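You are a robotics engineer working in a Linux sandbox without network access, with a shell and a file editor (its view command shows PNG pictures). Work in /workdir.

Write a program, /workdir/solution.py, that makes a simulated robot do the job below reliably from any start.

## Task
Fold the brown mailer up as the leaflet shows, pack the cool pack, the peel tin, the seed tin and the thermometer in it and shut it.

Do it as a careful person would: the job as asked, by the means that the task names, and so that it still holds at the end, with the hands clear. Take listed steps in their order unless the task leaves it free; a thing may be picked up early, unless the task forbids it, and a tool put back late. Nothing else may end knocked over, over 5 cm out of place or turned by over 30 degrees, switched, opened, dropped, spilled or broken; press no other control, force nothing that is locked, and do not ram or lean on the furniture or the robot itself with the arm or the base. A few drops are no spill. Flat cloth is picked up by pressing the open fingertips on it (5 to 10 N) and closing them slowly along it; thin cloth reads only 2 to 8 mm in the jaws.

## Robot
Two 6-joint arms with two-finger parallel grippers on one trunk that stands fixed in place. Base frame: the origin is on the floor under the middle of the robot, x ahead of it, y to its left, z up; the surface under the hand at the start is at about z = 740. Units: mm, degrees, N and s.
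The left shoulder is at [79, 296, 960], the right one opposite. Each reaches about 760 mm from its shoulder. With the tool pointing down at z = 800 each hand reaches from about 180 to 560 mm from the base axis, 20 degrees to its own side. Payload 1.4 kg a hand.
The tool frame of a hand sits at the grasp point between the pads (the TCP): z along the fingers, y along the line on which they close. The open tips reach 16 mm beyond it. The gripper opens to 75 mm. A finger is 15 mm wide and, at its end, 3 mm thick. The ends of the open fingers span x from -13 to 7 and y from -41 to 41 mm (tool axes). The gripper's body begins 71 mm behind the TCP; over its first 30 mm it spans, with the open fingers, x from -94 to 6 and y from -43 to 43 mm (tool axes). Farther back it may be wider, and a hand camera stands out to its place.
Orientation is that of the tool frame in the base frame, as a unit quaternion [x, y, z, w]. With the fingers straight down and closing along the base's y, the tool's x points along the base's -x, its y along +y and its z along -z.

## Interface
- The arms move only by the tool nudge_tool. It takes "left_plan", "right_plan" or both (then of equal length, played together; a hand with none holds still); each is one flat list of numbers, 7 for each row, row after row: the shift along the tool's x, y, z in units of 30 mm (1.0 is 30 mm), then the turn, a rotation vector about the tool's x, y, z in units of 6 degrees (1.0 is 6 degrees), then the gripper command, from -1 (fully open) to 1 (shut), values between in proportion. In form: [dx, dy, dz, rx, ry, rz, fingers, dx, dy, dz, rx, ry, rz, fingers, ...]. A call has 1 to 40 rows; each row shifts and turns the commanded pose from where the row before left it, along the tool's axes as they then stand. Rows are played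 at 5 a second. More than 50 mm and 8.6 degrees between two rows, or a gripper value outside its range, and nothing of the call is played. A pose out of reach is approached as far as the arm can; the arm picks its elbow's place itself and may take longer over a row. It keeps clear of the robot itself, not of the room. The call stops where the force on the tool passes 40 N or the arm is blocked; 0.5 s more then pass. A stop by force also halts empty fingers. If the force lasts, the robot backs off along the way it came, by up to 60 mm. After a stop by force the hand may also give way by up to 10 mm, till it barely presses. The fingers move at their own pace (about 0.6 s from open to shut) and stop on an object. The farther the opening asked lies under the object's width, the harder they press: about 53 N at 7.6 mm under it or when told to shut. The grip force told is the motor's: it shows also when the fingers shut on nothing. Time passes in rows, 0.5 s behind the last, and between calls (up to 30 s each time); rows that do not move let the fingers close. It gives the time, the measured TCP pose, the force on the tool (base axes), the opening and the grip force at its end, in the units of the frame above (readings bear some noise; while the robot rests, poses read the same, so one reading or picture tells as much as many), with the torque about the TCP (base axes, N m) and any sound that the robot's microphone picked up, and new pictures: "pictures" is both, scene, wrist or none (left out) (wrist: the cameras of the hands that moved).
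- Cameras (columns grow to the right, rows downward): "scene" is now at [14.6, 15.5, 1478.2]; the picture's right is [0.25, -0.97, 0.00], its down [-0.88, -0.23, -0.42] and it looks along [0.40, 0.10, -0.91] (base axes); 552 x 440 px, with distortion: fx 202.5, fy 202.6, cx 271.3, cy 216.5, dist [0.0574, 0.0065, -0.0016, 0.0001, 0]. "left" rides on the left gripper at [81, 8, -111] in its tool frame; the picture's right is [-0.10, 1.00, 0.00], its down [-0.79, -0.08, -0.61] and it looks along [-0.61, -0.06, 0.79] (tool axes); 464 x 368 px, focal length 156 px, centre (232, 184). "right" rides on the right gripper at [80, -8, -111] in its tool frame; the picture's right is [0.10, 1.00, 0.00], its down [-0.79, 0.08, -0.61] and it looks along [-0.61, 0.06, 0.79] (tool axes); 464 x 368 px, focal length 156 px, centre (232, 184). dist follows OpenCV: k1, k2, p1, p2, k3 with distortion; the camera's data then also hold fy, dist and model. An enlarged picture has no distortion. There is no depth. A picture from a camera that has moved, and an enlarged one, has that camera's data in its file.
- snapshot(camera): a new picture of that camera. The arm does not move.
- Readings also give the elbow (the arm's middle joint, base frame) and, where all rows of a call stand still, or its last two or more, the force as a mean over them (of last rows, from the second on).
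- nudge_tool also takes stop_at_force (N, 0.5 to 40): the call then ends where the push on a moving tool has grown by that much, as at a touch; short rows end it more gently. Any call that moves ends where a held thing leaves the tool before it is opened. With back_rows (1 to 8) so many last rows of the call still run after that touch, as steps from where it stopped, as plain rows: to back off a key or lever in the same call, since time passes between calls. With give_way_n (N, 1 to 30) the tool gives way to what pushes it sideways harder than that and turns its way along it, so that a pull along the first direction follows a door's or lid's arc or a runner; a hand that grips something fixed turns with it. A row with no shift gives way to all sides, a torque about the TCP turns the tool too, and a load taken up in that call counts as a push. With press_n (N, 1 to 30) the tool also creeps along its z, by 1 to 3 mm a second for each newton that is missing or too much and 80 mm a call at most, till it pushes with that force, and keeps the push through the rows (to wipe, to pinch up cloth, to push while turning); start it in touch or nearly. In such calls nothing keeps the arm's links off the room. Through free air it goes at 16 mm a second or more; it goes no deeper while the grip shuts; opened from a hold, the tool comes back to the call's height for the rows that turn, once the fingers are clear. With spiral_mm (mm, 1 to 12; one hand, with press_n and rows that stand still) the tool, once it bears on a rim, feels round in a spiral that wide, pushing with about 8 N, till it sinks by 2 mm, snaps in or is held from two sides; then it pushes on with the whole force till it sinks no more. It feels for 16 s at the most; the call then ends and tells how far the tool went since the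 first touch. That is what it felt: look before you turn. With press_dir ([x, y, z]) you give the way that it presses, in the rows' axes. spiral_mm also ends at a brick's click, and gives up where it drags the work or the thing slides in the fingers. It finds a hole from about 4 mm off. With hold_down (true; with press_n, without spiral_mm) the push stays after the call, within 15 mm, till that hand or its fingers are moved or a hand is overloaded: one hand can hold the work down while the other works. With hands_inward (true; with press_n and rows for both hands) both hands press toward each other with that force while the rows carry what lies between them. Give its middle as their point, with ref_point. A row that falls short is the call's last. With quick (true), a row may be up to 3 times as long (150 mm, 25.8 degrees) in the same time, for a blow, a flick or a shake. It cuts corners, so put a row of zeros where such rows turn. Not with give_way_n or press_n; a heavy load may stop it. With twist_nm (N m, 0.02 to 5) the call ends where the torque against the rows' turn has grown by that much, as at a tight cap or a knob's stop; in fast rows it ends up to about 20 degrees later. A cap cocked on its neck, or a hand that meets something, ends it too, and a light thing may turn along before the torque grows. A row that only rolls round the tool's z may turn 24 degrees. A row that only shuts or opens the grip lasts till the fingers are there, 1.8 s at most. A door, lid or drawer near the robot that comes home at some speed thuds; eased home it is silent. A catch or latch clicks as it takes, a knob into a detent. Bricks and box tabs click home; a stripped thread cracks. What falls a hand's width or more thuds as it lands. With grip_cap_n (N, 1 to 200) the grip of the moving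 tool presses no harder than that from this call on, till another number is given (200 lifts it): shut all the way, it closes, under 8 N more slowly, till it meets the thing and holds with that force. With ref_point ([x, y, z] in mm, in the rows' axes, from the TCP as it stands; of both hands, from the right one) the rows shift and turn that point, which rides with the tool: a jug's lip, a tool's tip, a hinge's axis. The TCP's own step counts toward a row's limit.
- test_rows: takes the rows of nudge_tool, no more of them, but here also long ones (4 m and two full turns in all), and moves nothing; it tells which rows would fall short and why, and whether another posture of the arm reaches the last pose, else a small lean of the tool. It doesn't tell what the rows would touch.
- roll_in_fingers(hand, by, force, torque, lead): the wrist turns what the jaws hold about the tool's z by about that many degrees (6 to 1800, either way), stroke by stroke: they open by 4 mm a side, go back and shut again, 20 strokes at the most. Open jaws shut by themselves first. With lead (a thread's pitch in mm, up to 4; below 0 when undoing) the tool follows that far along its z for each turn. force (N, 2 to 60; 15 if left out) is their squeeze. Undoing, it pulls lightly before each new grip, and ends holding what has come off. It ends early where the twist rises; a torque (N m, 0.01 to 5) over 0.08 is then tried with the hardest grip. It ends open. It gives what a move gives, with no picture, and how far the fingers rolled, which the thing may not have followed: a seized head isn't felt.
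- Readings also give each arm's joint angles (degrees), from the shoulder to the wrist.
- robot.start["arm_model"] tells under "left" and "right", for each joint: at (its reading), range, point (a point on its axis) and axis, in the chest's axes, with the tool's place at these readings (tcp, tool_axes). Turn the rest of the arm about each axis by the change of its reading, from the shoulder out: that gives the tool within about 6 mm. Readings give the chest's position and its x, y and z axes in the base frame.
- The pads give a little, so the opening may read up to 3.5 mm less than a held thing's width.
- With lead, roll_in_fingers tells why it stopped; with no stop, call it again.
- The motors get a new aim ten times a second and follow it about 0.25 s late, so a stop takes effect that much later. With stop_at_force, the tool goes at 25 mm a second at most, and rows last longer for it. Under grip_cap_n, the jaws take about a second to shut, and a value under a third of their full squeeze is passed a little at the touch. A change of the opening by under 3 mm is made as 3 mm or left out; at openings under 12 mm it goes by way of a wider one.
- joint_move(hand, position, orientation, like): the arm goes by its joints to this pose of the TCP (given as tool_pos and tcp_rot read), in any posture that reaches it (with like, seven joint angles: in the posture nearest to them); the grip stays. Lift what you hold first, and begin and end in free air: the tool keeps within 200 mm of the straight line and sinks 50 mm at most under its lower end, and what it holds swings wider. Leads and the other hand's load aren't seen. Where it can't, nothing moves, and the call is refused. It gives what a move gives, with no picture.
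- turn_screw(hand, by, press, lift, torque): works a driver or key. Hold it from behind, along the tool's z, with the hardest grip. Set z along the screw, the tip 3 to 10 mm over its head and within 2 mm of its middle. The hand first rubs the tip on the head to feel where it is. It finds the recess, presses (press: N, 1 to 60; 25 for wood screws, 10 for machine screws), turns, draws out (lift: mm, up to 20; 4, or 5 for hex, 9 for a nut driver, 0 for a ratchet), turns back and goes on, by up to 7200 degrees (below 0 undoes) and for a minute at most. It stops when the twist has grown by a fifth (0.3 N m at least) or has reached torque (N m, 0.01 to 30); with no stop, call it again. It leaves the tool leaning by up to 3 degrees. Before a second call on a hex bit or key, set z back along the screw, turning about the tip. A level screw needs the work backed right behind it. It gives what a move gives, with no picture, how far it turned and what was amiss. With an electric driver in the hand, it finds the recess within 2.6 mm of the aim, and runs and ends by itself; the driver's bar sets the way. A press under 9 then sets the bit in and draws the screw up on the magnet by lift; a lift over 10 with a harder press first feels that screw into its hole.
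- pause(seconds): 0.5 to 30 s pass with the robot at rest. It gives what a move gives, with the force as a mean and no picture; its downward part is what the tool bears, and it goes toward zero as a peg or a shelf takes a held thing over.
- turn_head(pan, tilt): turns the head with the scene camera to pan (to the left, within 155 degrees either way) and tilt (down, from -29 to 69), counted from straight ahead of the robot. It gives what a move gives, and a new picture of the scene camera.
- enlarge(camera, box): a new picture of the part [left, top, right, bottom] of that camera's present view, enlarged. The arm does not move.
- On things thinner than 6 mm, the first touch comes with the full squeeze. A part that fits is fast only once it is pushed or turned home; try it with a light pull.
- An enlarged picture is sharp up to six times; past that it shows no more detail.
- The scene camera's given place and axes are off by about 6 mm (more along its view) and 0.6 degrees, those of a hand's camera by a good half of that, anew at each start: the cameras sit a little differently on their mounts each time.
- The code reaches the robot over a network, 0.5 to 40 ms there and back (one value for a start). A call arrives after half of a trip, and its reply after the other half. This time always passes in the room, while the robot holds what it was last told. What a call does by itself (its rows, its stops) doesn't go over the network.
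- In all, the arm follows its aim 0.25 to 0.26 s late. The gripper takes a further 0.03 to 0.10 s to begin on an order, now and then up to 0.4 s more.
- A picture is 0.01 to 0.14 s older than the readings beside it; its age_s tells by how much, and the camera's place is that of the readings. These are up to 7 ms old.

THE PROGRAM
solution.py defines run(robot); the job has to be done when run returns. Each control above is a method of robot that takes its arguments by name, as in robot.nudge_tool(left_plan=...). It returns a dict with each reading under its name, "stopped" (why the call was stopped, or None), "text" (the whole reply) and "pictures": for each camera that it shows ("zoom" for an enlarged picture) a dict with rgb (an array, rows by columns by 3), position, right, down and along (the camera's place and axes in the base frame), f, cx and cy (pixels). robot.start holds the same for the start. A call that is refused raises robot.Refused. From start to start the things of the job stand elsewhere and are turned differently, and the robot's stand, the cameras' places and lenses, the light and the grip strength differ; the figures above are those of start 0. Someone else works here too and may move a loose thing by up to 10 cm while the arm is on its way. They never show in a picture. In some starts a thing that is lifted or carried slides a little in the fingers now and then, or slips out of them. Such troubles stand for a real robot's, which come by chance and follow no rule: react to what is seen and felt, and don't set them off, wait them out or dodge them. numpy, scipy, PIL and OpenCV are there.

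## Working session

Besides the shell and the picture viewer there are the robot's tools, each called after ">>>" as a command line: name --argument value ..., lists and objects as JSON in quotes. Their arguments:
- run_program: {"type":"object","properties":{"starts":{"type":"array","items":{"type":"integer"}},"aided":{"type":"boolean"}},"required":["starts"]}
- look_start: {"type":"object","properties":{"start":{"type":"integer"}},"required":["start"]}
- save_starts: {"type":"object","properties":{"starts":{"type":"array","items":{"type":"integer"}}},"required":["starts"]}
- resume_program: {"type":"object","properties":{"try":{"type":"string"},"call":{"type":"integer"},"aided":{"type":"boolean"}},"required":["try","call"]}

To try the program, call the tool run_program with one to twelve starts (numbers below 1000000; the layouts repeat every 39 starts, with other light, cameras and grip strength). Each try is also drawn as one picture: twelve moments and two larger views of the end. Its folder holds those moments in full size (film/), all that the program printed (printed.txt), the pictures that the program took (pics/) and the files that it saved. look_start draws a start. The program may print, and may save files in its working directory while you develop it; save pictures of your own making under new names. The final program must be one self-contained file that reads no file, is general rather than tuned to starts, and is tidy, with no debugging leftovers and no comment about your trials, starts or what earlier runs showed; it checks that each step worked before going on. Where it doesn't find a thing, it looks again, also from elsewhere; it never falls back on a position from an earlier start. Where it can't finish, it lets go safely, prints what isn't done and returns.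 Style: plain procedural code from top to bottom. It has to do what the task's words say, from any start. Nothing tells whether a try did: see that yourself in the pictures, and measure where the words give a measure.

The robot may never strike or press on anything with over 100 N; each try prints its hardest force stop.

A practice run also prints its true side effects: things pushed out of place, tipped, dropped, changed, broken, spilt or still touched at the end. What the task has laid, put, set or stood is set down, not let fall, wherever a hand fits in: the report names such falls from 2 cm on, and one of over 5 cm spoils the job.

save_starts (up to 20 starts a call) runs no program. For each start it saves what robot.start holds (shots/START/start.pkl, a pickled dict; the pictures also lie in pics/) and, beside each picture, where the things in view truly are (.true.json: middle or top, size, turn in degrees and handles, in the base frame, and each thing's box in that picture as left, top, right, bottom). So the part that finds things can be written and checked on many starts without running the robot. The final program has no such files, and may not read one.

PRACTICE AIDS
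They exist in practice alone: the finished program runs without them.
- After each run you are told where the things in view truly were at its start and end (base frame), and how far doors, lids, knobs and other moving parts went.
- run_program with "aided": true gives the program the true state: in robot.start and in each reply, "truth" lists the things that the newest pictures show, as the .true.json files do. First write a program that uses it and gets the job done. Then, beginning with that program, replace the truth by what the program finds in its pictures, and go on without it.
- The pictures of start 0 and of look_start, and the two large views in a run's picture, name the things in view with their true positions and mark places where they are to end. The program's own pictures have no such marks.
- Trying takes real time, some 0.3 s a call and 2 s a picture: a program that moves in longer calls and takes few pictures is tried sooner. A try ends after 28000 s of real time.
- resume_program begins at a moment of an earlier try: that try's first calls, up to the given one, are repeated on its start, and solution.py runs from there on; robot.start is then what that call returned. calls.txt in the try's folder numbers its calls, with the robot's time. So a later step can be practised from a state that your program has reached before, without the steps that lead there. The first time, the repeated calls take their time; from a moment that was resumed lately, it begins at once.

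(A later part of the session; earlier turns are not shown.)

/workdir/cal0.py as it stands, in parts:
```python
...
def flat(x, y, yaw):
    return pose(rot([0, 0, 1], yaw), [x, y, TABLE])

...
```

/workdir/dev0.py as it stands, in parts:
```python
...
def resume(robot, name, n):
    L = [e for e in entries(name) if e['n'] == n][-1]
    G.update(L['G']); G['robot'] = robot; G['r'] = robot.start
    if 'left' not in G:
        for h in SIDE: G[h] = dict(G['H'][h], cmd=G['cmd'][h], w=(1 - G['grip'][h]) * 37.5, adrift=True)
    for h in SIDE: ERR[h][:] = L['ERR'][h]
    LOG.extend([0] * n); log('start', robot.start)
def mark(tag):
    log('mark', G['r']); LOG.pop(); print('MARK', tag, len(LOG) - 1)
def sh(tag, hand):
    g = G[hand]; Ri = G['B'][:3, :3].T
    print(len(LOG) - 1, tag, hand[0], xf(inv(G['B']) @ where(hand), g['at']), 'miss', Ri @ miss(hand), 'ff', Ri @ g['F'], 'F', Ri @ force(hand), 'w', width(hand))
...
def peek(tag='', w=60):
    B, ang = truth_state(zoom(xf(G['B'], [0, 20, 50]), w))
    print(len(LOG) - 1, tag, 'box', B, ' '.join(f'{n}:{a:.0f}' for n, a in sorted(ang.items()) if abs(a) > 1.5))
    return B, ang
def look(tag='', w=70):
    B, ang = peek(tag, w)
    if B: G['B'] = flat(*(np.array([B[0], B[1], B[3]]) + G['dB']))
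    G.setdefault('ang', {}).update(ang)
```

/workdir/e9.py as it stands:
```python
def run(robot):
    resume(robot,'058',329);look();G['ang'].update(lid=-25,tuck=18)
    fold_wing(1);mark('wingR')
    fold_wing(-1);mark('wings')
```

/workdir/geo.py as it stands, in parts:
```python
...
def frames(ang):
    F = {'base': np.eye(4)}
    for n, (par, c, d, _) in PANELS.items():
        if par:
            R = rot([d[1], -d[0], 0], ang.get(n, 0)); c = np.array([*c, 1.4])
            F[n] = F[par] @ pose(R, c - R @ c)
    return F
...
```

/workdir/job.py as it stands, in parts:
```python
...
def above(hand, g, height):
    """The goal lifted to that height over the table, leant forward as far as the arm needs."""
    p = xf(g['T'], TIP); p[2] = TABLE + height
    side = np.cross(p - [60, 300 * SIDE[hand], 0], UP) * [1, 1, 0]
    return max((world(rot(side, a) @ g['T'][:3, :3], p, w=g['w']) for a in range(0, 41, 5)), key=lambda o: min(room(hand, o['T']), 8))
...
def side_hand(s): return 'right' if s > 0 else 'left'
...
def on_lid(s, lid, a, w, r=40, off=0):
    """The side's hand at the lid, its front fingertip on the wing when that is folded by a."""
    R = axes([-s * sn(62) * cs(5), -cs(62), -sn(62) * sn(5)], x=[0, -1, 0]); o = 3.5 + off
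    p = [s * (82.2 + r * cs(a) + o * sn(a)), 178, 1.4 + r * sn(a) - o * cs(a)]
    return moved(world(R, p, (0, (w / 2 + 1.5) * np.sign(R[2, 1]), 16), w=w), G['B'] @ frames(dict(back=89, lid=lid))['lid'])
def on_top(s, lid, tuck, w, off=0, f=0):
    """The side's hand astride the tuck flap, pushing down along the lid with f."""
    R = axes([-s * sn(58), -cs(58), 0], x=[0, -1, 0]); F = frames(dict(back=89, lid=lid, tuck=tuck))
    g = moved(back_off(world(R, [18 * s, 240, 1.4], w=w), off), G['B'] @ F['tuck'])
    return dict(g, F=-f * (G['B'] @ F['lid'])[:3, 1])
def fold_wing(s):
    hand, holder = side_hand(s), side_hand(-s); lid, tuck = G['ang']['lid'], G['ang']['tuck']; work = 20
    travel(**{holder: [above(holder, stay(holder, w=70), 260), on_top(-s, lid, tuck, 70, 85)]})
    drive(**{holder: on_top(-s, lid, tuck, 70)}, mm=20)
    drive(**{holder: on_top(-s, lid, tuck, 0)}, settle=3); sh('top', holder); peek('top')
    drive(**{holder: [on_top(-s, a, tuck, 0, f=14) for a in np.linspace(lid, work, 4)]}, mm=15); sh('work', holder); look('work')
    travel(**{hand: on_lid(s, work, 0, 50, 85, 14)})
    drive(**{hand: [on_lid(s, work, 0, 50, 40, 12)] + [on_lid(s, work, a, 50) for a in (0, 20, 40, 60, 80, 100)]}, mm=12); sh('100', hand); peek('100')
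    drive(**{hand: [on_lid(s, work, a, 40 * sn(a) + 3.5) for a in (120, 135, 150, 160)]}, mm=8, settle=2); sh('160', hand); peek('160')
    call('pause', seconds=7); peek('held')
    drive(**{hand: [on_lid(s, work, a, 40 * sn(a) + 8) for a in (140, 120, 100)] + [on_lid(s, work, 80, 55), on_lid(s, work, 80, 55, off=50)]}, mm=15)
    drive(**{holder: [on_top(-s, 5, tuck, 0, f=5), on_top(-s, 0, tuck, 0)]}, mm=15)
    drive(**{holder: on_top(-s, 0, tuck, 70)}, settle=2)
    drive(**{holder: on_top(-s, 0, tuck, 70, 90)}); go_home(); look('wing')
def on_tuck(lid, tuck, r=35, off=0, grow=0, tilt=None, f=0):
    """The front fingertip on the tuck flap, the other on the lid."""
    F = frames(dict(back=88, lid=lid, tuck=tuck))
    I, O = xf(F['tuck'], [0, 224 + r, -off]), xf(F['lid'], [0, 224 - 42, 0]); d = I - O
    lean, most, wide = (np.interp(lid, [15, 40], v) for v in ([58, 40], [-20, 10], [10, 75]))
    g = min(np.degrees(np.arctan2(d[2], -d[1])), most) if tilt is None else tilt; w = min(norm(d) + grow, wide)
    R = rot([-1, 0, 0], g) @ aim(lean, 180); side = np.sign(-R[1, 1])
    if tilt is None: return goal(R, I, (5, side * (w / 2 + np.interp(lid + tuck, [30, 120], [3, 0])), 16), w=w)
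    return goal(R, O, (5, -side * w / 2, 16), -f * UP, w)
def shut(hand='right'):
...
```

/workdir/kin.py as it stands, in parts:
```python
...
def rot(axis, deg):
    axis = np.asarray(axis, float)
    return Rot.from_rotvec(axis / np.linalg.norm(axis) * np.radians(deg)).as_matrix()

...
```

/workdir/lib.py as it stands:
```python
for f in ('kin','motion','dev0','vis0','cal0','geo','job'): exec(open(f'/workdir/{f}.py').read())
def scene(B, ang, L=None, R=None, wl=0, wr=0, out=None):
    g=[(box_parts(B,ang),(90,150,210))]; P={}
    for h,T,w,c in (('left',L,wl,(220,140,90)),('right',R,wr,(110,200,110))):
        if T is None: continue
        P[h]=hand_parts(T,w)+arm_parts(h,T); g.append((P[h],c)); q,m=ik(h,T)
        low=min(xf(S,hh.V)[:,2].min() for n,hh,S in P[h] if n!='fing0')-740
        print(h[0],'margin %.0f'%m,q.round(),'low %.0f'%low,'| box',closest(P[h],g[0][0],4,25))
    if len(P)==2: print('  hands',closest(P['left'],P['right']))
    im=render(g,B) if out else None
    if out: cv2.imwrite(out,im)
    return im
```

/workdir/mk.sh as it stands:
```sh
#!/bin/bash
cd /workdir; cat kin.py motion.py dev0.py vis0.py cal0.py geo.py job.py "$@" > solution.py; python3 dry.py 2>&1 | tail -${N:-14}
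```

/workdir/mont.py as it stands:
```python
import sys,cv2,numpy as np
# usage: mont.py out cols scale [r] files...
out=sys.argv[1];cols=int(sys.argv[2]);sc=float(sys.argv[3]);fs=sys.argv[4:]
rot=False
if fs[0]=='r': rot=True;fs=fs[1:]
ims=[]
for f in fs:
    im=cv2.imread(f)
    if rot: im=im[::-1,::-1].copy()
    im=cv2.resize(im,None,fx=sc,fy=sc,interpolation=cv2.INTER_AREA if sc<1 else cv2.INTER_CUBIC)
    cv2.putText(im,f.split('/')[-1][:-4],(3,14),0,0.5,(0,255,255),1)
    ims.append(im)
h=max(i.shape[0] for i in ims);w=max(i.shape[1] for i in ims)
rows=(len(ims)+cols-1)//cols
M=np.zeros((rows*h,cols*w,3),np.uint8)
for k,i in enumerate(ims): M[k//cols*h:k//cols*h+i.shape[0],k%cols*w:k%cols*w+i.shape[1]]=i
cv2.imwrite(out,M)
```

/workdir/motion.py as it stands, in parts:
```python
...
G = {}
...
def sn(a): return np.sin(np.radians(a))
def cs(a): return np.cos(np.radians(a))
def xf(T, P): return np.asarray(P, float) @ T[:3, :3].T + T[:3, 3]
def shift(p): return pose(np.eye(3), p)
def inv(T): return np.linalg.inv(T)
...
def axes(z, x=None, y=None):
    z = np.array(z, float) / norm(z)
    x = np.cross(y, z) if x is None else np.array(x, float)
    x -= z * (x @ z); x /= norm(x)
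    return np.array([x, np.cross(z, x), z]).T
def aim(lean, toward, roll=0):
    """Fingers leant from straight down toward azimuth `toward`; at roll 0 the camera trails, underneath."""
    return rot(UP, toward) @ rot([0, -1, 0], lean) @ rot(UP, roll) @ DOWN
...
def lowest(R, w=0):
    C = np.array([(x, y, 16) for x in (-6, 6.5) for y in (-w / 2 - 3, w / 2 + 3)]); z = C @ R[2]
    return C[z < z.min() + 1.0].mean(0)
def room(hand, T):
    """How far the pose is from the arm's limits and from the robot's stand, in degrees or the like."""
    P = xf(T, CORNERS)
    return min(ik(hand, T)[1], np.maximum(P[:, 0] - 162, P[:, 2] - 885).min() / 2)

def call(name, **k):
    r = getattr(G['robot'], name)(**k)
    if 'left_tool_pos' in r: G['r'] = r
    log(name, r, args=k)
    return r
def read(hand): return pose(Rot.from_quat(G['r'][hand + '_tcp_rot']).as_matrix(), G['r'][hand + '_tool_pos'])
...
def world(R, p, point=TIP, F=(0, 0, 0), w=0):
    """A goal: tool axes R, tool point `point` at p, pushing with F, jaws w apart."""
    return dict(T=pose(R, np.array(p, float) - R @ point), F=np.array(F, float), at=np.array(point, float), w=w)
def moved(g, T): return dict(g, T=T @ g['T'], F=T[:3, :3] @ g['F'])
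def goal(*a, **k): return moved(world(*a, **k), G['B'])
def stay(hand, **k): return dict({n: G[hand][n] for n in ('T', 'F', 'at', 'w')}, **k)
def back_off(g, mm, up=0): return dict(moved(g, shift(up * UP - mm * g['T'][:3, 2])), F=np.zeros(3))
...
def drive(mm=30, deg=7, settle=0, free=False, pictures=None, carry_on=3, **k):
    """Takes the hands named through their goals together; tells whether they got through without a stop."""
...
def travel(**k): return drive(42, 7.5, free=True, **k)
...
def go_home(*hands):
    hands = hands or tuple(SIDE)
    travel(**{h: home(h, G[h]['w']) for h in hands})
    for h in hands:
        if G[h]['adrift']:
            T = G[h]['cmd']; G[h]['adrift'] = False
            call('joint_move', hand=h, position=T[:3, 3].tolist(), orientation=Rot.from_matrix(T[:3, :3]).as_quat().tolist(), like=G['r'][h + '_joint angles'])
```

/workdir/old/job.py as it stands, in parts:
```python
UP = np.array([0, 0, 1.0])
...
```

>>> resume_program --try "058_start24" --call 329 --aided true

```text
start 24: the program ran to its end; ended at 623 s after 39 calls; force stops 1, the hardest at 42 N; side effects: none; picture: runs/059_start24/film.png
truly, at the start (base frame, mm): brown mailer middle [415.0, -8.0, 741.0], turned -72.0 degrees; cool pack middle [483.0, 480.0, 749.0], turned -146.0 degrees; brown mailer inside top [419.0, -6.0, 743.0], turned -72.0 degrees; peel tin middle [507.0, 230.0, 749.0], turned -20.0 degrees; seed tin middle [605.0, -152.0, 749.0], turned -138.0 degrees; thermometer middle [508.0, -346.0, 748.0], turned -20.0 degrees; brown mailer right front ear middle [372.0, -143.0, 741.0], turned to -0.0 degrees (shut 90.0, open 0.0); brown mailer left inner wall middle [357.0, 170.0, 741.0], turned to 0.0 degrees (shut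 90.0, open 0.0); brown mailer right inner wall middle [474.0, -185.0, 741.0], turned to 0.0 degrees (shut 90.0, open 0.0); brown mailer right wall top middle [464.0, -155.0, 741.0], turned to 0.0 degrees (shut 90.0, open 0.0); brown mailer left wall top middle [367.0, 139.0, 741.0], turned to 0.0 degrees (shut 90.0, open 0.0); brown mailer right outer wall middle [454.0, -124.0, 741.0], turned to -0.0 degrees (shut 90.0, open 0.0)
truly, at the end (base frame, mm): brown mailer middle [329.0, 17.0, 741.0], turned -87.0 degrees; cool pack middle [338.0, -28.0, 752.0], turned -177.0 degrees; brown mailer inside top [333.0, 17.0, 743.0], turned -87.0 degrees; peel tin middle [353.0, 68.0, 752.0], turned -52.0 degrees; seed tin middle [296.0, 59.0, 752.0], turned -149.0 degrees; thermometer middle [331.0, 15.0, 751.0], turned 4.0 degrees; brown mailer left lid wing middle [405.0, 124.0, 850.0], turned to 0.2 degrees (shut 90.0, open 0.0); brown mailer left wall top middle [325.0, 107.0, 800.0], turned to 79.2 degrees (shut 90.0, open 0.0); brown mailer left outer wall middle [325.0, 110.0, 771.0], turned to 89.6 degrees (shut 90.0, open 0.0); brown mailer left front ear middle [293.0, 105.0, 769.0], turned to 89.5 degrees (shut 90.0, open 0.0); brown mailer left inner wall middle [325.0, 103.0, 772.0], turned to 99.9 degrees (shut 90.0, open 0.0); brown mailer left back ear middle [356.0, 108.0, 769.0], turned to 89.5 degrees (shut 90.0, open 0.0); brown mailer right wall top middle [334.0, -73.0, 800.0], turned to 80.3 degrees (shut 90.0, open 0.0); brown mailer right lid wing middle [396.0, -66.0, 859.0], turned to 81.2 degrees (shut 90.0, open 0.0); brown mailer right outer wall middle [334.0, -77.0, 771.0], turned to 89.6 degrees (shut 90.0, open 0.0); brown mailer right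 inner wall middle [334.0, -70.0, 772.0], turned to 98.9 degrees (shut 90.0, open 0.0)
truly, parts that move: brown mailer right front ear turns from 90 (shut) to 0 (open) degrees: -0 at the start, -0 to 89.5 on the way, 89.5 at the end; brown mailer left inner wall turns from 90 (shut) to 0 (open) degrees: 0 at the start, 0 to 111.5 on the way, 99.9 at the end; brown mailer right inner wall turns from 90 (shut) to 0 (open) degrees: 0 at the start, 0 to 98.9 on the way, 98.9 at the end; brown mailer right wall top turns from 90 (shut) to 0 (open) degrees: 0 at the start, 0 to 80.5 on the way, 80.3 at the end; brown mailer left wall top turns from 90 (shut) to 0 (open) degrees: 0 at the start, -0.4 to 80.5 on the way, 79.2 at the end; brown mailer right outer wall turns from 90 (shut) to 0 (open) degrees: -0 at the start, -0 to 89.6 on the way, 89.6 at the end; brown mailer front wall turns from 90 (shut) to 0 (open) degrees: 87.9 at the start, 87.9 to 89.5 on the way, 89.5 at the end; brown mailer back wall turns from 90 (shut) to 0 (open) degrees: 87.8 at the start, 87.8 to 91.3 on the way, 90.3 at the end
330  box (395.0, 17.0, 741.0, -89.0, 0) bearL:90 fearL:90 innerL:100 innerR:99 outerL:90 outerR:90 topL:79 topR:80
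333 top l [-19.2 109.8 172.8] miss [ 1.2 -2.   0.8] ff [0. 0. 0.] F [-1.  -8.2 -0.3] w 2.1
334 top box (396.0, 17.0, 742.0, -89.0, 0) back:89 bearL:90 innerL:100 lid:-26 outerL:90 topL:79 topR:80 tuck:20
335 work l [-22.1  16.3 176.7] miss [ 4.1 -4.1 -1. ] ff [  0.    4.6 -13.2] F [0.6 3.9 6.9] w 2.1
336 work box (344.0, 17.0, 741.0, -89.0, 0) back:91 bearL:90 innerL:100 lid:-12 outerL:90 topL:79 topR:80 tuck:50
338 100 r [ 82.7   5.6 105.6] miss [-4.  -6.6  0.8] ff [0. 0. 0.] F [4.5 1.4 3.2] w 50.4
339 100 box (342.0, 19.0, 741.0, -86.0, 0) back:91 front:89 innerR:99 lid:-17 outerR:90 topL:79 topR:80 tuck:55 wingR:74
340 160 r [ 46.5  16.9 111.4] miss [-0.6  3.8  2.5] ff [0. 0. 0.] F [ 3.8 -4.5  2.3] w 17.4
341 160 box (342.0, 19.0, 741.0, -86.0, 0) back:91 front:89 innerR:99 lid:-17 outerR:90 topL:79 topR:80 tuck:55 wingR:136
343 held box (342.0, 19.0, 741.0, -86.0, 0) back:91 front:89 innerR:99 lid:-17 outerR:90 topL:79 topR:80 tuck:55 wingR:137
349 wing box (329.0, 16.0, 741.0, -88.0, 0) bearL:90 fearL:90 innerL:100 innerR:99 outerL:90 outerR:90 topL:79 topR:80 wingR:81
MARK wingR 349
352 top r [ 18.6  72.9 178.8] miss [-0.6  0.6 -0.1] ff [0. 0. 0.] F [ 1.4 -1.2  1.9] w 0.0
353 top box (329.0, 17.0, 741.0, -87.0, 0) back:90 fearR:90 innerR:99 lid:-27 outerR:90 topL:79 topR:80 tuck:28 wingR:81
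354 work r [ 35.3  -6.1 116.9] miss [-17.3  12.9  51.7] ff [ -0.    4.6 -13.2] F [0.2 0.8 4. ] w 0.0
355 work box (329.0, 17.0, 741.0, -87.0, 0) back:90 front:90 innerL:100 innerR:99 lid:-27 outerR:90 topL:79 topR:80 tuck:28 wingR:81
357 100 l [-79.3  -3.1 104.5] miss [0.6 2.  1.9] ff [0. 0. 0.] F [-1.7 -3.7  2.3] w 50.4
358 100 box (329.0, 17.0, 741.0, -87.0, 0) bearL:90 fearL:90 innerL:100 innerR:99 lid:-27 outerL:90 topL:79 topR:80 wingR:81
359 160 l [-46.   19.4 112.1] miss [0.1 1.4 1.8] ff [0. 0. 0.] F [-2.6 -2.6  2.4] w 17.4
360 160 box (329.0, 17.0, 741.0, -87.0, 0) bearL:90 innerL:100 innerR:99 lid:-27 outerL:90 outerR:90 topL:79 topR:80 wingR:81
362 held box (329.0, 17.0, 741.0, -87.0, 0) bearL:90 innerL:100 innerR:99 lid:-27 outerL:90 outerR:90 topL:79 topR:80 wingR:81
368 wing box (329.0, 17.0, 741.0, -87.0, 0) bearL:90 fearL:90 innerL:100 innerR:99 outerL:90 outerR:90 topL:79 topR:80 wingR:81
MARK wings 368
```

```bash
cd /workdir; python3 - <<'E'
s=open('job.py').read()
old=s[s.index("    travel(**{holder: [above(holder, stay(holder, w=70), 260)"):s.index("    drive(**{hand: [on_lid(s, work, 0, 50, 40, 12)]")]
new='''    front = lambda z, w: goal(aim(42, 90 + 90 * s), [58 * s, -57, z], w=w)
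    travel(**{holder: [above(holder, stay(holder, w=70), 260), on_top(-s, lid, tuck, 70, 85)], hand: front(95, 40)})
    drive(**{holder: on_top(-s, lid, tuck, 70), hand: front(42, 40)}, mm=20)
    drive(**{holder: on_top(-s, lid, tuck, 0), hand: front(42, 0)}, settle=3); sh('top', holder); peek('top')
    drive(**{holder: [on_top(-s, a, tuck, 0, f=f) for a, f in zip(np.linspace(lid, work, 4), (0, 4, 10, 18))]}, mm=15); sh('work', holder); peek('work')
    drive(**{hand: front(42, 40)}, settle=1)
    drive(**{hand: back_off(front(42, 40), 80, 10)}); look('free')
    travel(**{hand: [moved(on_lid(s, work, 0, 50, 130, -60), shift(20 * UP)), on_lid(s, work, 0, 50, 85, 14)]})
'''
s=s.replace(old,new)
open('job.py','w').write(s)
E
N=40 ./mk.sh e9.py
```

```text
dry run ok, calls 374
```

>>> resume_program --try "058_start24" --call 329 --aided true

```text
start 24: the program ran to its end; ended at 629 s after 45 calls; force stops 0; side effects: none; picture: runs/060_start24/film.png
truly, at the start (base frame, mm): brown mailer middle [415.0, -8.0, 741.0], turned -72.0 degrees; cool pack middle [483.0, 480.0, 749.0], turned -146.0 degrees; brown mailer inside top [419.0, -6.0, 743.0], turned -72.0 degrees; peel tin middle [507.0, 230.0, 749.0], turned -20.0 degrees; seed tin middle [605.0, -152.0, 749.0], turned -138.0 degrees; thermometer middle [508.0, -346.0, 748.0], turned -20.0 degrees; brown mailer right front ear middle [372.0, -143.0, 741.0], turned to -0.0 degrees (shut 90.0, open 0.0); brown mailer left inner wall middle [357.0, 170.0, 741.0], turned to 0.0 degrees (shut 90.0, open 0.0); brown mailer right inner wall middle [474.0, -185.0, 741.0], turned to 0.0 degrees (shut 90.0, open 0.0); brown mailer right wall top middle [464.0, -155.0, 741.0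], turned to 0.0 degrees (shut 90.0, open 0.0); brown mailer left wall top middle [367.0, 139.0, 741.0], turned to 0.0 degrees (shut 90.0, open 0.0); brown mailer right outer wall middle [454.0, -124.0, 741.0], turned to -0.0 degrees (shut 90.0, open 0.0)
truly, at the end (base frame, mm): brown mailer middle [408.0, 18.0, 741.0], turned -87.0 degrees; cool pack middle [418.0, -26.0, 752.0], turned -176.0 degrees; brown mailer inside top [412.0, 19.0, 743.0], turned -87.0 degrees; peel tin middle [431.0, 69.0, 752.0], turned -52.0 degrees; seed tin middle [374.0, 60.0, 752.0], turned -148.0 degrees; thermometer middle [409.0, 16.0, 751.0], turned 4.0 degrees; brown mailer left wall top middle [403.0, 109.0, 800.0], turned to 85.7 degrees (shut 90.0, open 0.0); brown mailer left lid wing middle [440.0, 100.0, 856.0], turned to 95.6 degrees (shut 90.0, open 0.0); brown mailer left outer wall middle [403.0, 112.0, 771.0], turned to 89.5 degrees (shut 90.0, open 0.0); brown mailer left inner wall middle [404.0, 105.0, 772.0], turned to 93.6 degrees (shut 90.0, open 0.0); brown mailer right wall top middle [414.0, -72.0, 800.0], turned to 80.2 degrees (shut 90.0, open 0.0); brown mailer right outer wall middle [414.0, -75.0, 771.0], turned to 89.6 degrees (shut 90.0, open 0.0); brown mailer right lid wing middle [450.0, -61.0, 856.0], turned to 91.3 degrees (shut 90.0, open 0.0); brown mailer right inner wall middle [413.0, -68.0, 772.0], turned to 99.0 degrees (shut 90.0, open 0.0); brown mailer front wall middle [352.0, 15.0, 770.0], turned to 89.8 degrees (shut 90.0, open 0.0); brown mailer tuck flap middle [460.0, 21.0, 934.0], turned to 17.1 degrees (shut 90.0, open 0.0)
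truly, parts that move: brown mailer right front ear turns from 90 (shut) to 0 (open) degrees: -0 at the start, -0 to 89.5 on the way, 89.5 at the end; brown mailer left inner wall turns from 90 (shut) to 0 (open) degrees: 0 at the start, 0 to 100 on the way, 93.6 at the end; brown mailer right inner wall turns from 90 (shut) to 0 (open) degrees: 0 at the start, 0 to 99 on the way, 99 at the end; brown mailer right wall top turns from 90 (shut) to 0 (open) degrees: 0 at the start, 0 to 80.4 on the way, 80.2 at the end; brown mailer left wall top turns from 90 (shut) to 0 (open) degrees: 0 at the start, 0 to 85.7 on the way, 85.7 at the end; brown mailer right outer wall turns from 90 (shut) to 0 (open) degrees: -0 at the start, -0 to 89.6 on the way, 89.6 at the end; brown mailer left outer wall turns from 90 (shut) to 0 (open) degrees: 89.6 at the start, 89.5 to 89.6 on the way, 89.5 at the end; brown mailer left lid wing turns from 90 (shut) to 0 (open) degrees: 0.4 at the start, 0.4 to 161.1 on the way, 95.6 at the end
p l [-18.1 107.3 175.3] miss [ 0.1  0.5 -1.7] ff [0. 0. 0.] F [-2.  -7.8 -0.3] w 2.1
334 top box (394.0, 17.0, 741.0, -89.0, 0) back:89 front:90 innerL:100 innerR:99 lid:-26 outerR:90 topR:80 tuck:19
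335 work l [-21.6  16.4 175.5] miss [ 3.6 -4.2  0.2] ff [ -0.    5.9 -17. ] F [ 2.5 -1.3 10.2] w 2.1
336 work box (394.0, 17.0, 741.0, -88.0, 0) back:91 front:90 innerR:99 lid:13 outerR:90 topL:79 topR:80 tuck:26
339 free box (394.0, 17.0, 741.0, -88.0, 0) front:90 innerL:100 innerR:99 lid:13 outerR:90 topL:79 topR:80 tuck:26
341 100 r [ 80.2  -4.2 103.8] miss [-1.5  3.2  2.6] ff [0. 0. 0.] F [ 3.3 -3.5  1.8] w 49.7
342 100 box (394.0, 17.0, 742.0, -89.0, 0) back:90 front:90 innerR:99 lid:14 outerR:90 topL:79 topR:80 tuck:25 wingR:99
343 160 r [ 52.3  30.8 111. ] miss [ -6.5 -10.    2.9] ff [0. 0. 0.] F [ 5.4 -2.9  1.7] w 17.4
344 160 box (403.0, 23.0, 743.0, -87.0, 1) back:90 front:90 innerR:99 lid:21 outerR:90 topL:79 topR:80 tuck:20 wingR:157
346 held box (403.0, 23.0, 742.0, -88.0, 1) back:90 fearR:90 innerR:99 lid:20 outerR:90 topL:79 topR:80 tuck:20 wingR:157
352 wing box (406.0, 18.0, 741.0, -87.0, 0) front:90 innerL:100 innerR:99 outerL:90 outerR:90 topL:79 topR:80 tuck:17 wingR:91
MARK wingR 352
355 top r [ 16.6  26.7 180.3] miss [ 1.4 -0.6 -0.1] ff [0. 0. 0.] F [0.6 0.7 3.1] w 2.1
356 top box (405.0, 19.0, 741.0, -86.0, 0) back:90 front:90 innerL:100 lid:10 outerL:90 topL:79 topR:80 tuck:20 wingR:91
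357 work r [ 20.3  13.7 173.7] miss [-2.3 -1.3  2.2] ff [ -0.    5.9 -17. ] F [-2.8  0.8  7.5] w 2.1
358 work box (405.0, 19.0, 742.0, -86.0, 0) back:90 front:90 innerL:100 lid:17 outerL:90 topL:79 topR:80 tuck:21 wingR:91
361 free box (405.0, 19.0, 741.0, -87.0, 0) front:90 innerL:100 innerR:99 lid:17 outerL:90 topL:79 topR:80 tuck:21 wingR:91
363 100 l [-80.9  -0.3 104.3] miss [ 2.2 -0.7  2.1] ff [0. 0. 0.] F [-2.4  0.1  1.7] w 50.4
364 100 box (406.0, 18.0, 741.0, -87.0, 0) back:89 front:90 innerL:94 lid:20 outerL:90 topL:86 topR:80 tuck:18 wingL:96 wingR:91
365 160 l [-48.1  23.8 111.3] miss [ 2.3 -3.   2.6] ff [0. 0. 0.] F [-3.6 -4.1  1.5] w 17.2
366 160 box (406.0, 18.0, 742.0, -86.0, 0) back:90 front:90 innerL:94 lid:20 outerL:90 topL:86 topR:80 tuck:18 wingL:161 wingR:91
368 held box (406.0, 18.0, 742.0, -86.0, 0) back:90 front:90 innerL:94 lid:20 outerL:90 topL:86 topR:80 tuck:18 wingL:161 wingR:91
374 wing box (408.0, 18.0, 741.0, -87.0, 0) front:90 innerL:94 innerR:99 outerL:90 outerR:90 topL:86 topR:80 tuck:17 wingL:96 wingR:91
MARK wings 374
```

```bash
cd /workdir
cat > e9.py <<'E'
def run(robot):
    resume(robot,'060',374);look();G['ang'].update(lid=10,tuck=17)
    shut();go_home();look()
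E
N=40 ./mk.sh e9.py
```

```text
!! 379 {'rightbox': (-3, ('body', 'tuck'), 7)}
!! 381 {'rightbox': (-21, ('body', 'tuck'), 2)}
!! 383 {'rightbox': (-22, ('body', 'tuck'), 1)}
!! 385 {'rightbox': (-20, ('body', 'tuck'), 0)}
!! 396 {'rightbox': (-1, ('fing3', 'tuck'), 0)}
dry run ok, calls 397
```

>>> resume_program --try "060_start24" --call 374 --aided true

```text
start 24: the program ran to its end; ended at 651 s after 23 calls; force stops 0; side effects: none; picture: runs/061_start24/film.png
truly, at the start (base frame, mm): brown mailer middle [415.0, -8.0, 741.0], turned -72.0 degrees; cool pack middle [483.0, 480.0, 749.0], turned -146.0 degrees; brown mailer inside top [419.0, -6.0, 743.0], turned -72.0 degrees; peel tin middle [507.0, 230.0, 749.0], turned -20.0 degrees; seed tin middle [605.0, -152.0, 749.0], turned -138.0 degrees; thermometer middle [508.0, -346.0, 748.0], turned -20.0 degrees; brown mailer right front ear middle [372.0, -143.0, 741.0], turned to -0.0 degrees (shut 90.0, open 0.0); brown mailer left inner wall middle [357.0, 170.0, 741.0], turned to 0.0 degrees (shut 90.0, open 0.0); brown mailer right inner wall middle [474.0, -185.0, 741.0], turned to 0.0 degrees (shut 90.0, open 0.0); brown mailer right wall top middle [464.0, -155.0, 741.0], turned to 0.0 degrees (shut 90.0, open 0.0); brown mailer left wall top middle [367.0, 139.0, 741.0], turned to 0.0 degrees (shut 90.0, open 0.0); brown mailer right outer wall middle [454.0, -124.0, 741.0], turned to -0.0 degrees (shut 90.0, open 0.0)
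truly, at the end (base frame, mm): brown mailer middle [433.0, 24.0, 741.0], turned -89.0 degrees; cool pack middle [439.0, -21.0, 752.0], turned -179.0 degrees; seed tin middle [400.0, 68.0, 752.0], turned -151.0 degrees; thermometer middle [431.0, 22.0, 751.0], turned 1.0 degrees; brown mailer left wall top middle [432.0, 115.0, 800.0], turned to 85.6 degrees (shut 90.0, open 0.0); brown mailer left lid wing middle [430.0, 104.0, 815.0], turned to 95.5 degrees (shut 90.0, open 0.0); brown mailer left outer wall middle [432.0, 118.0, 771.0], turned to 89.5 degrees (shut 90.0, open 0.0); brown mailer left inner wall middle [432.0, 111.0, 772.0], turned to 93.7 degrees (shut 90.0, open 0.0); brown mailer right wall top middle [434.0, -66.0, 800.0], turned to 80.2 degrees (shut 90.0, open 0.0); brown mailer right lid wing middle [431.0, -57.0, 815.0], turned to 91.3 degrees (shut 90.0, open 0.0); brown mailer tuck flap middle [375.0, 24.0, 872.0], turned to 17.4 degrees (shut 90.0, open 0.0); brown mailer right outer wall middle [434.0, -69.0, 771.0], turned to 89.6 degrees (shut 90.0, open 0.0); brown mailer right inner wall middle [434.0, -62.0, 772.0], turned to 99.0 degrees (shut 90.0, open 0.0); brown mailer front wall middle [376.0, 24.0, 770.0], turned to 90.5 degrees (shut 90.0, open 0.0); brown mailer lid middle [444.0, 25.0, 832.0], turned to 53.2 degrees (shut 90.0, open 0.0); brown mailer back wall middle [489.0, 25.0, 771.0], turned to 90.9 degrees (shut 90.0, open 0.0)
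truly, parts that move: brown mailer right front ear turns from 90 (shut) to 0 (open) degrees: -0 at the start, -0 to -0 on the way, -0 at the end; brown mailer left inner wall turns from 90 (shut) to 0 (open) degrees: 0 at the start, 0 to 100 on the way, 93.7 at the end; brown mailer right inner wall turns from 90 (shut) to 0 (open) degrees: 0 at the start, 0 to 99 on the way, 99 at the end; brown mailer right wall top turns from 90 (shut) to 0 (open) degrees: 0 at the start, 0 to 80.4 on the way, 80.2 at the end; brown mailer left wall top turns from 90 (shut) to 0 (open) degrees: 0 at the start, 0 to 85.7 on the way, 85.6 at the end; brown mailer right outer wall turns from 90 (shut) to 0 (open) degrees: -0 at the start, -0 to 89.6 on the way, 89.6 at the end; brown mailer left outer wall turns from 90 (shut) to 0 (open) degrees: 89.6 at the start, 89.5 to 89.6 on the way, 89.5 at the end; brown mailer left lid wing turns from 90 (shut) to 0 (open) degrees: 0.4 at the start, 0.4 to 161.1 on the way, 95.5 at the end
375  box (408.0, 18.0, 741.0, -87.0, 0) front:90 innerL:94 innerR:99 outerL:90 outerR:90 topL:86 topR:80 tuck:17 wingL:96 wingR:91
378 behind box (408.0, 18.0, 741.0, -87.0, 0) back:90 innerL:94 innerR:99 outerR:90 topL:86 topR:80 tuck:17 wingL:96 wingR:91
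379 (35, 35) r [ -5.6 -26.5 168.9] miss [ 5.6 -6.6 -3.3] ff [0. 0. 0.] F [ 2.7 -4.7  0.3] w 61.9
380  box (408.0, 19.0, 742.0, -87.0, 0) back:91 front:90 innerL:94 innerR:99 lid:32 topL:86 topR:80 tuck:26 wingL:96 wingR:91
381 (40, 60) r [ -3.2 -44.1 144.4] miss [ 3.2  0.3 -2.2] ff [0. 0. 0.] F [ 2.5 -6.6  2. ] w 66.6
382  box (408.0, 19.0, 741.0, -87.0, 0) back:91 front:90 innerL:94 innerR:99 lid:45 topL:86 topR:80 tuck:26 wingL:96 wingR:91
383 (44, 85) r [ -0.7 -52.  122.7] miss [ 0.7  8.4 -2. ] ff [0. 0. 0.] F [-0.3  0.9  3.8] w 59.3
384  box (409.0, 19.0, 741.0, -87.0, 0) back:91 front:90 innerR:99 lid:56 outerR:90 topL:86 topR:80 tuck:26 wingL:96 wingR:91
385 (48, 110) r [ -0.1 -51.2 105.2] miss [ 0.1 15.4 -1.2] ff [0. 0. 0.] F [-2.1  3.6  0.6] w 46.5
386  box (414.0, 19.0, 741.0, -87.0, 0) back:91 front:90 innerR:99 lid:66 outerR:90 topL:86 topR:80 tuck:26 wingL:96 wingR:91
387 (70, 112) r [ -1.4 -49.9  65.9] miss [ 1.4  5.4 -0.6] ff [0. 0. 0.] F [-1.5  2.1  1.4] w 46.5
388  box (429.0, 22.0, 741.0, -89.0, 0) front:90 innerL:94 innerR:99 lid:85 outerR:90 topL:86 topR:80 tuck:25 wingL:96 wingR:91
389 let r [-3.4 -0.5 87.9] miss [ 3.4 -4.  -4.2] ff [0. 0. 0.] F [ 2.  -4.9  1.1] w 74.9
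390  box (432.0, 22.0, 741.0, -90.0, 0) front:90 innerL:94 innerR:99 lid:75 outerR:90 topL:86 topR:80 tuck:25 wingL:96 wingR:91
391 down r [ -1.  -12.4  60.8] miss [ 1.   3.3 -0.1] ff [  0.   0. -12.] F [ 7.3 -5.6 23.3] w 74.6
392  box (433.0, 25.0, 741.0, -89.0, 0) front:90 innerL:94 innerR:99 lid:88 outerR:90 topL:86 topR:80 tuck:11 wingL:96 wingR:91
395 shut box (433.0, 24.0, 741.0, -89.0, 0) front:90 innerL:94 innerR:99 lid:53 outerR:90 topL:86 topR:80 tuck:17 wingL:96 wingR:91
397  box (433.0, 24.0, 741.0, -89.0, 0) front:90 innerL:94 innerR:99 outerL:90 outerR:90 topL:86 topR:80 tuck:17 wingL:96 wingR:91
```

```bash
cd /workdir; python3 mont.py tmp/m.png 4 0.7 runs/061_start24/L{378,380,382,384,386,388,392,397}_zoom.png
```

```text
(no output)
```

View /workdir/tmp/m.png

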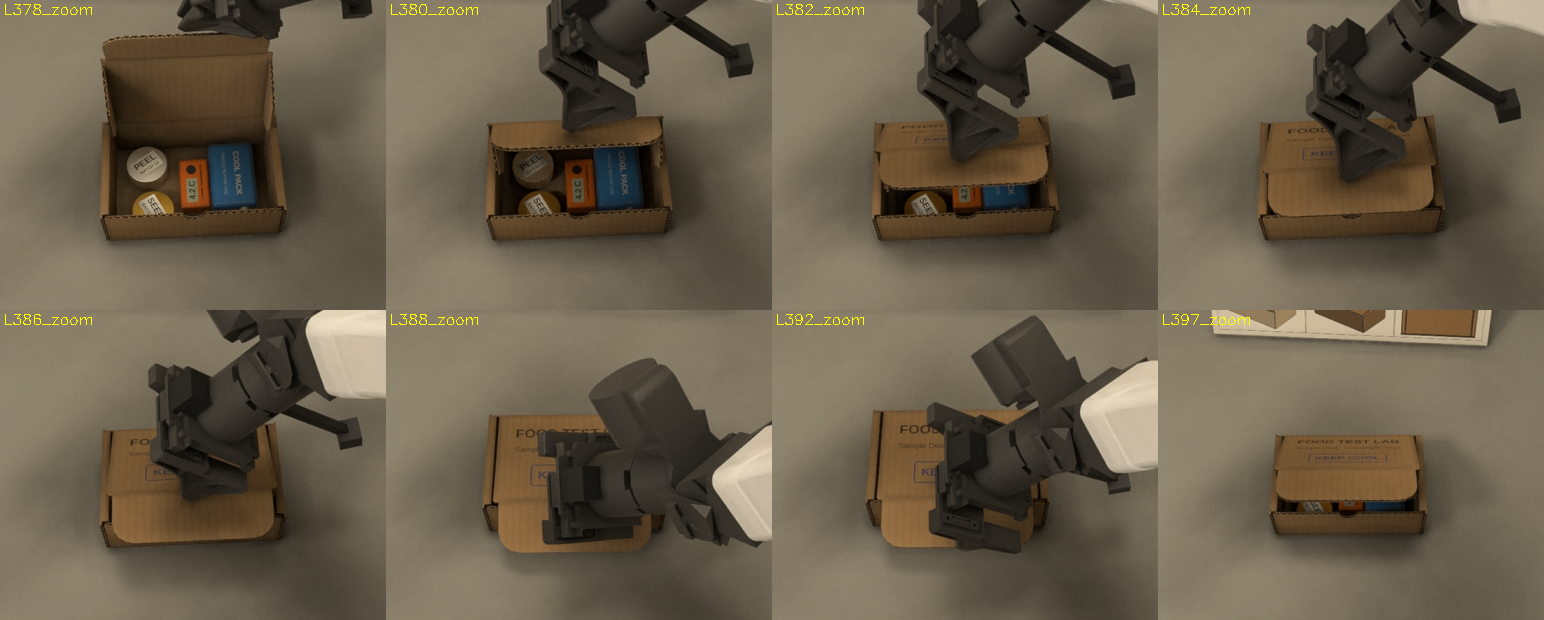

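```bash
cd /workdir; cat > t10.py <<'E'
exec(open('lib.py').read())
def on_top(s, lid, tuck, w, lean=50, off=0, u=10, cam=-1):
    R = axes([-s * sn(lean), -cs(lean), 0], x=[-cam*s*cs(lean), cam*sn(lean), 0])
    return moved(back_off(world(R, [u * s, 240, 1.4], w=w), off), G['B'] @ frames(dict(back=89, lid=lid, tuck=tuck))['tuck'])
for x0,y0 in ((380,0),(420,30)):
    G['B']=flat(x0,y0,-90); G['ang']=dict(back=89)
    for cam in (-1,1):
      for lean in (0,15,30,45):
        print(x0,y0,cam,lean,[[round(min(room(side_hand(s),on_top(s,l,t,0,lean,o,10,cam)['T']) for s in (1,-1))) for o in (0,60)] for l,t in ((-25,18),(0,18),(10,18),(20,18),(10,50),(5,75),(0,100),(0,115))])
E
python3 t10.py
```

```text
380 0 -1 0 [[-36, -51], [19, 7], [37, 25], [51, 39], [40, 36], [19, 20], [-19, -32], [-44, -57]]
380 0 -1 15 [[-20, -32], [39, 28], [54, 44], [62, 59], [46, 42], [20, 24], [-21, -34], [-43, -56]]
380 0 -1 30 [[-3, -12], [54, 44], [64, 59], [51, 48], [35, 27], [14, 11], [-25, -40], [-43, -58]]
380 0 -1 45 [[15, 8], [58, 55], [55, 52], [41, 37], [28, 18], [7, 0], [-26, -44], [-42, -59]]
380 0 1 0 [[-18, -31], [-8, -10], [-11, -14], [-13, -19], [-6, -14], [13, 6], [-31, -45], [-55, -69]]
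380 0 1 15 [[-3, -17], [-2, -1], [-3, -4], [-4, -6], [5, 2], [14, 12], [-30, -46], [-51, -66]]
380 0 1 30 [[5, 3], [2, 5], [2, 4], [2, 4], [11, 11], [7, 2], [-28, -46], [-45, -63]]
380 0 1 45 [[5, 12], [3, 10], [4, 9], [5, 10], [14, 16], [6, -1], [-21, -37], [-37, -53]]
420 30 -1 0 [[-60, -74], [-3, -11], [20, 15], [41, 36], [42, 38], [30, 24], [-16, -28], [-40, -52]]
420 30 -1 15 [[-43, -54], [18, 15], [43, 41], [63, 58], [46, 39], [23, 22], [-20, -33], [-40, -54]]
420 30 -1 30 [[-26, -34], [38, 38], [58, 57], [53, 50], [36, 28], [14, 10], [-23, -39], [-41, -56]]
420 30 -1 45 [[-7, -13], [54, 51], [55, 51], [45, 41], [31, 22], [9, 3], [-23, -40], [-39, -55]]
420 30 1 0 [[-38, -53], [-8, -10], [-10, -13], [-12, -16], [-4, -10], [14, 9], [-27, -41], [-50, -63]]
420 30 1 15 [[-20, -32], [-3, -2], [-4, -4], [-4, -5], [6, 3], [14, 11], [-27, -43], [-46, -62]]
420 30 1 30 [[-3, -13], [1, 3], [1, 3], [2, 3], [11, 11], [10, 5], [-23, -40], [-41, -57]]
420 30 1 45 [[2, 6], [1, 7], [2, 7], [4, 8], [13, 15], [11, 6], [-16, -30], [-32, -47]]
```

```bash
cd /workdir; python3 - <<'E'
s=open('job.py').read()
old=s[s.index("def on_tuck("):]
new='''def on_tuck(lid, tuck, lean, f=0, off=0, slack=0):
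    """The right hand astride the lid's front crease: the near fingertip on the tuck flap, the far one on the lid."""
    F = frames(dict(back=89, lid=lid, tuck=tuck)); I = xf(F['tuck'], [0, 224 + 31, -off])
    R = axes([0, sn(lean), -cs(lean)], x=[1, 0, 0]); side = np.sign(R[1, 1])
    w = xf(inv(F['lid']), I)[2] / -(side * R[:, 1] @ F['lid'][:3, 2]); w = min(w + slack, 70)
    return goal(R, I, (0, -side * w / 2, 16), -f * F['lid'][:3, 1], w)
def shut(hand='right'):
    lid, tuck = G['ang']['lid'], G['ang']['tuck']; start = lambda off: on_tuck(lid, tuck, 5, off=off, slack=35)
    travel(**{hand: [above(hand, stay(hand), 260), back_off(start(12), 50)]})
    drive(**{hand: [start(12), start(0)]}, mm=15); peek('on')
    for way in (((lid + 3, 70, 5, 3, 0, 25),), ((22, 90, 5, 5, 0, 14),), ((24, 105, 5, 6, 0, 5), (25, 116, 5, 4)), ((40, 116, 15, 3), (55, 116, 25, 2)), ((62, 116, 30, 2), (70, 116, 33, 2))):
        drive(**{hand: [on_tuck(*a) for a in way]}, mm=8, deg=4); sh(str(way[-1]), hand); peek()
    g = stay(hand)
    drive(**{hand: on_tuck(70, 116, 18, off=22)}, mm=6, deg=4); sh('let', hand); peek()
    drive(**{hand: back_off(stay(hand), 0, 55)}); look('up')
    R = aim(15, 90); g = lambda z, f=0: goal(R, [0, -30, z], lowest(R), -f * UP)
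    drive(**{hand: g(125)})
    drive(**{hand: [g(95), g(62), g(61, 14)]}, mm=8); sh('down', hand); peek()
    call('pause', seconds=6)
    drive(**{hand: [g(66), g(130)]}, mm=15); look('shut')
'''
s=s.replace(old,new)
old=s[s.index("def on_top("):s.index("def fold_wing(")]
new='''def on_top(s, lid, tuck, w, off=0, f=0):
    """The side's hand astride the tuck flap, pushing down along the lid with f."""
    lean = 58 if s < 0 else 38
    R = axes([-s * sn(lean), -cs(lean), 0], x=[0, -1, 0]); F = frames(dict(back=89, lid=lid, tuck=tuck))
    g = moved(back_off(world(R, [18 * s, 240, 1.4], w=w), off), G['B'] @ F['tuck'])
    return dict(g, F=-f * (G['B'] @ F['lid'])[:3, 1])
'''
s=s.replace(old,new)
old=s[s.index("    drive(**{holder: [on_top(-s, 5, tuck, 0, f=5)"):s.index("def on_tuck(")]
new='''    if s < 0:
        go_home(hand)
        drive(**{holder: [on_top(-s, a, t, 0, f=14) for a, t in ((10, 40), (0, 62), (-10, 83), (-20, 100))]}, mm=12, deg=5, settle=2); sh('tuck', holder); peek('tuck')
        drive(**{holder: [on_top(-s, a, t, 0, f=14) for a, t in ((-10, 80), (5, 60), (22, 50))]}, mm=12, deg=5); peek('back'); tuck = 50
    drive(**{holder: [on_top(-s, 12, tuck, 0, f=5), on_top(-s, 8, tuck, 0)]}, mm=15)
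    drive(**{holder: on_top(-s, 8, tuck, 70)}, settle=2)
    drive(**{holder: on_top(-s, 8, tuck, 70, 70)}); go_home(); look('wing')
'''
s=s.replace(old,new)
open('job.py','w').write(s)
E
cat > e9.py <<'E'
def run(robot):
    resume(robot,'060',352);look();G['ang'].update(lid=10,tuck=17)
    fold_wing(-1);mark('wings');G['ang'].update(lid=10,tuck=50)
    shut();go_home();look()
E
N=40 ./mk.sh e9.py
```

```text
!! 366 {'leftbox': (0, ('body', 'wingL'), 6)}
!! 370 {'leftbox': (5, ('body', 'wingL'), 0)}
!! 372 {'rightbox': (3, ('body', 'tuck'), 12)}
!! 381 {'right': (-14, [45.0, 59.0, 14.0, 102.0, 92.0, -47.0])}
!! 382 {'right': (-12, [45.0, 60.0, 14.0, 100.0, 92.0, -47.0])}
!! 384 {'right': (-7, [45.0, 65.0, 14.0, 95.0, 92.0, -46.0])}
!! 386 {'right': (-1, [46.0, 61.0, 24.0, 89.0, 92.0, -45.0])}
!! 390 {'rightbox': (0, ('body', 'tuck'), 6)}
!! 399 {'rightbox': (-22, ('body', 'tuck'), 3)}
!! 402 {'rightbox': (-20, ('body', 'tuck'), 3)}
!! 404 {'rightbox': (-1, ('fing3', 'tuck'), 0)}
dry run ok, calls 405
```

```bash
cd /workdir; python3 - <<'E'
s=open('job.py').read()
s=s.replace("R = axes([0, sn(lean), -cs(lean)], x=[1, 0, 0]); side","R = axes([0, sn(lean), -cs(lean)], x=[1, 0, 0]) @ rot([0, -1, 0], 28); side")
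s=s.replace("(0, -side * w / 2, 16), -f * F['lid']","(5, -side * w / 2, 16), -f * F['lid']")
s=s.replace("on_tuck(lid, tuck, 5, off","on_tuck(lid, tuck, 10, off").replace("(lid + 3, 70, 5, 3, 0, 25),), ((22, 90, 5, 5, 0, 14),), ((24, 105, 5, 6, 0, 5), (25, 116, 5, 4)), ((40, 116, 15, 3)","(lid + 5, 70, 10, 3, 0, 25),), ((25, 90, 10, 5, 0, 14),), ((28, 105, 10, 6, 0, 5), (30, 116, 10, 4)), ((42, 116, 16, 3)")
open('job.py','w').write(s)
E
N=40 ./mk.sh e9.py
```

```text
!! 366 {'leftbox': (0, ('body', 'wingL'), 6)}
!! 370 {'leftbox': (5, ('body', 'wingL'), 0)}
!! 372 {'rightbox': (3, ('body', 'tuck'), 12)}
!! 388 {'rightbox': (0, ('body', 'tuck'), 2)}
!! 390 {'rightbox': (-7, ('body', 'tuck'), 3)}
!! 399 {'rightbox': (-21, ('body', 'tuck'), 3)}
!! 402 {'rightbox': (-20, ('body', 'tuck'), 3)}
!! 404 {'rightbox': (-1, ('fing3', 'tuck'), 0)}
dry run ok, calls 405
```

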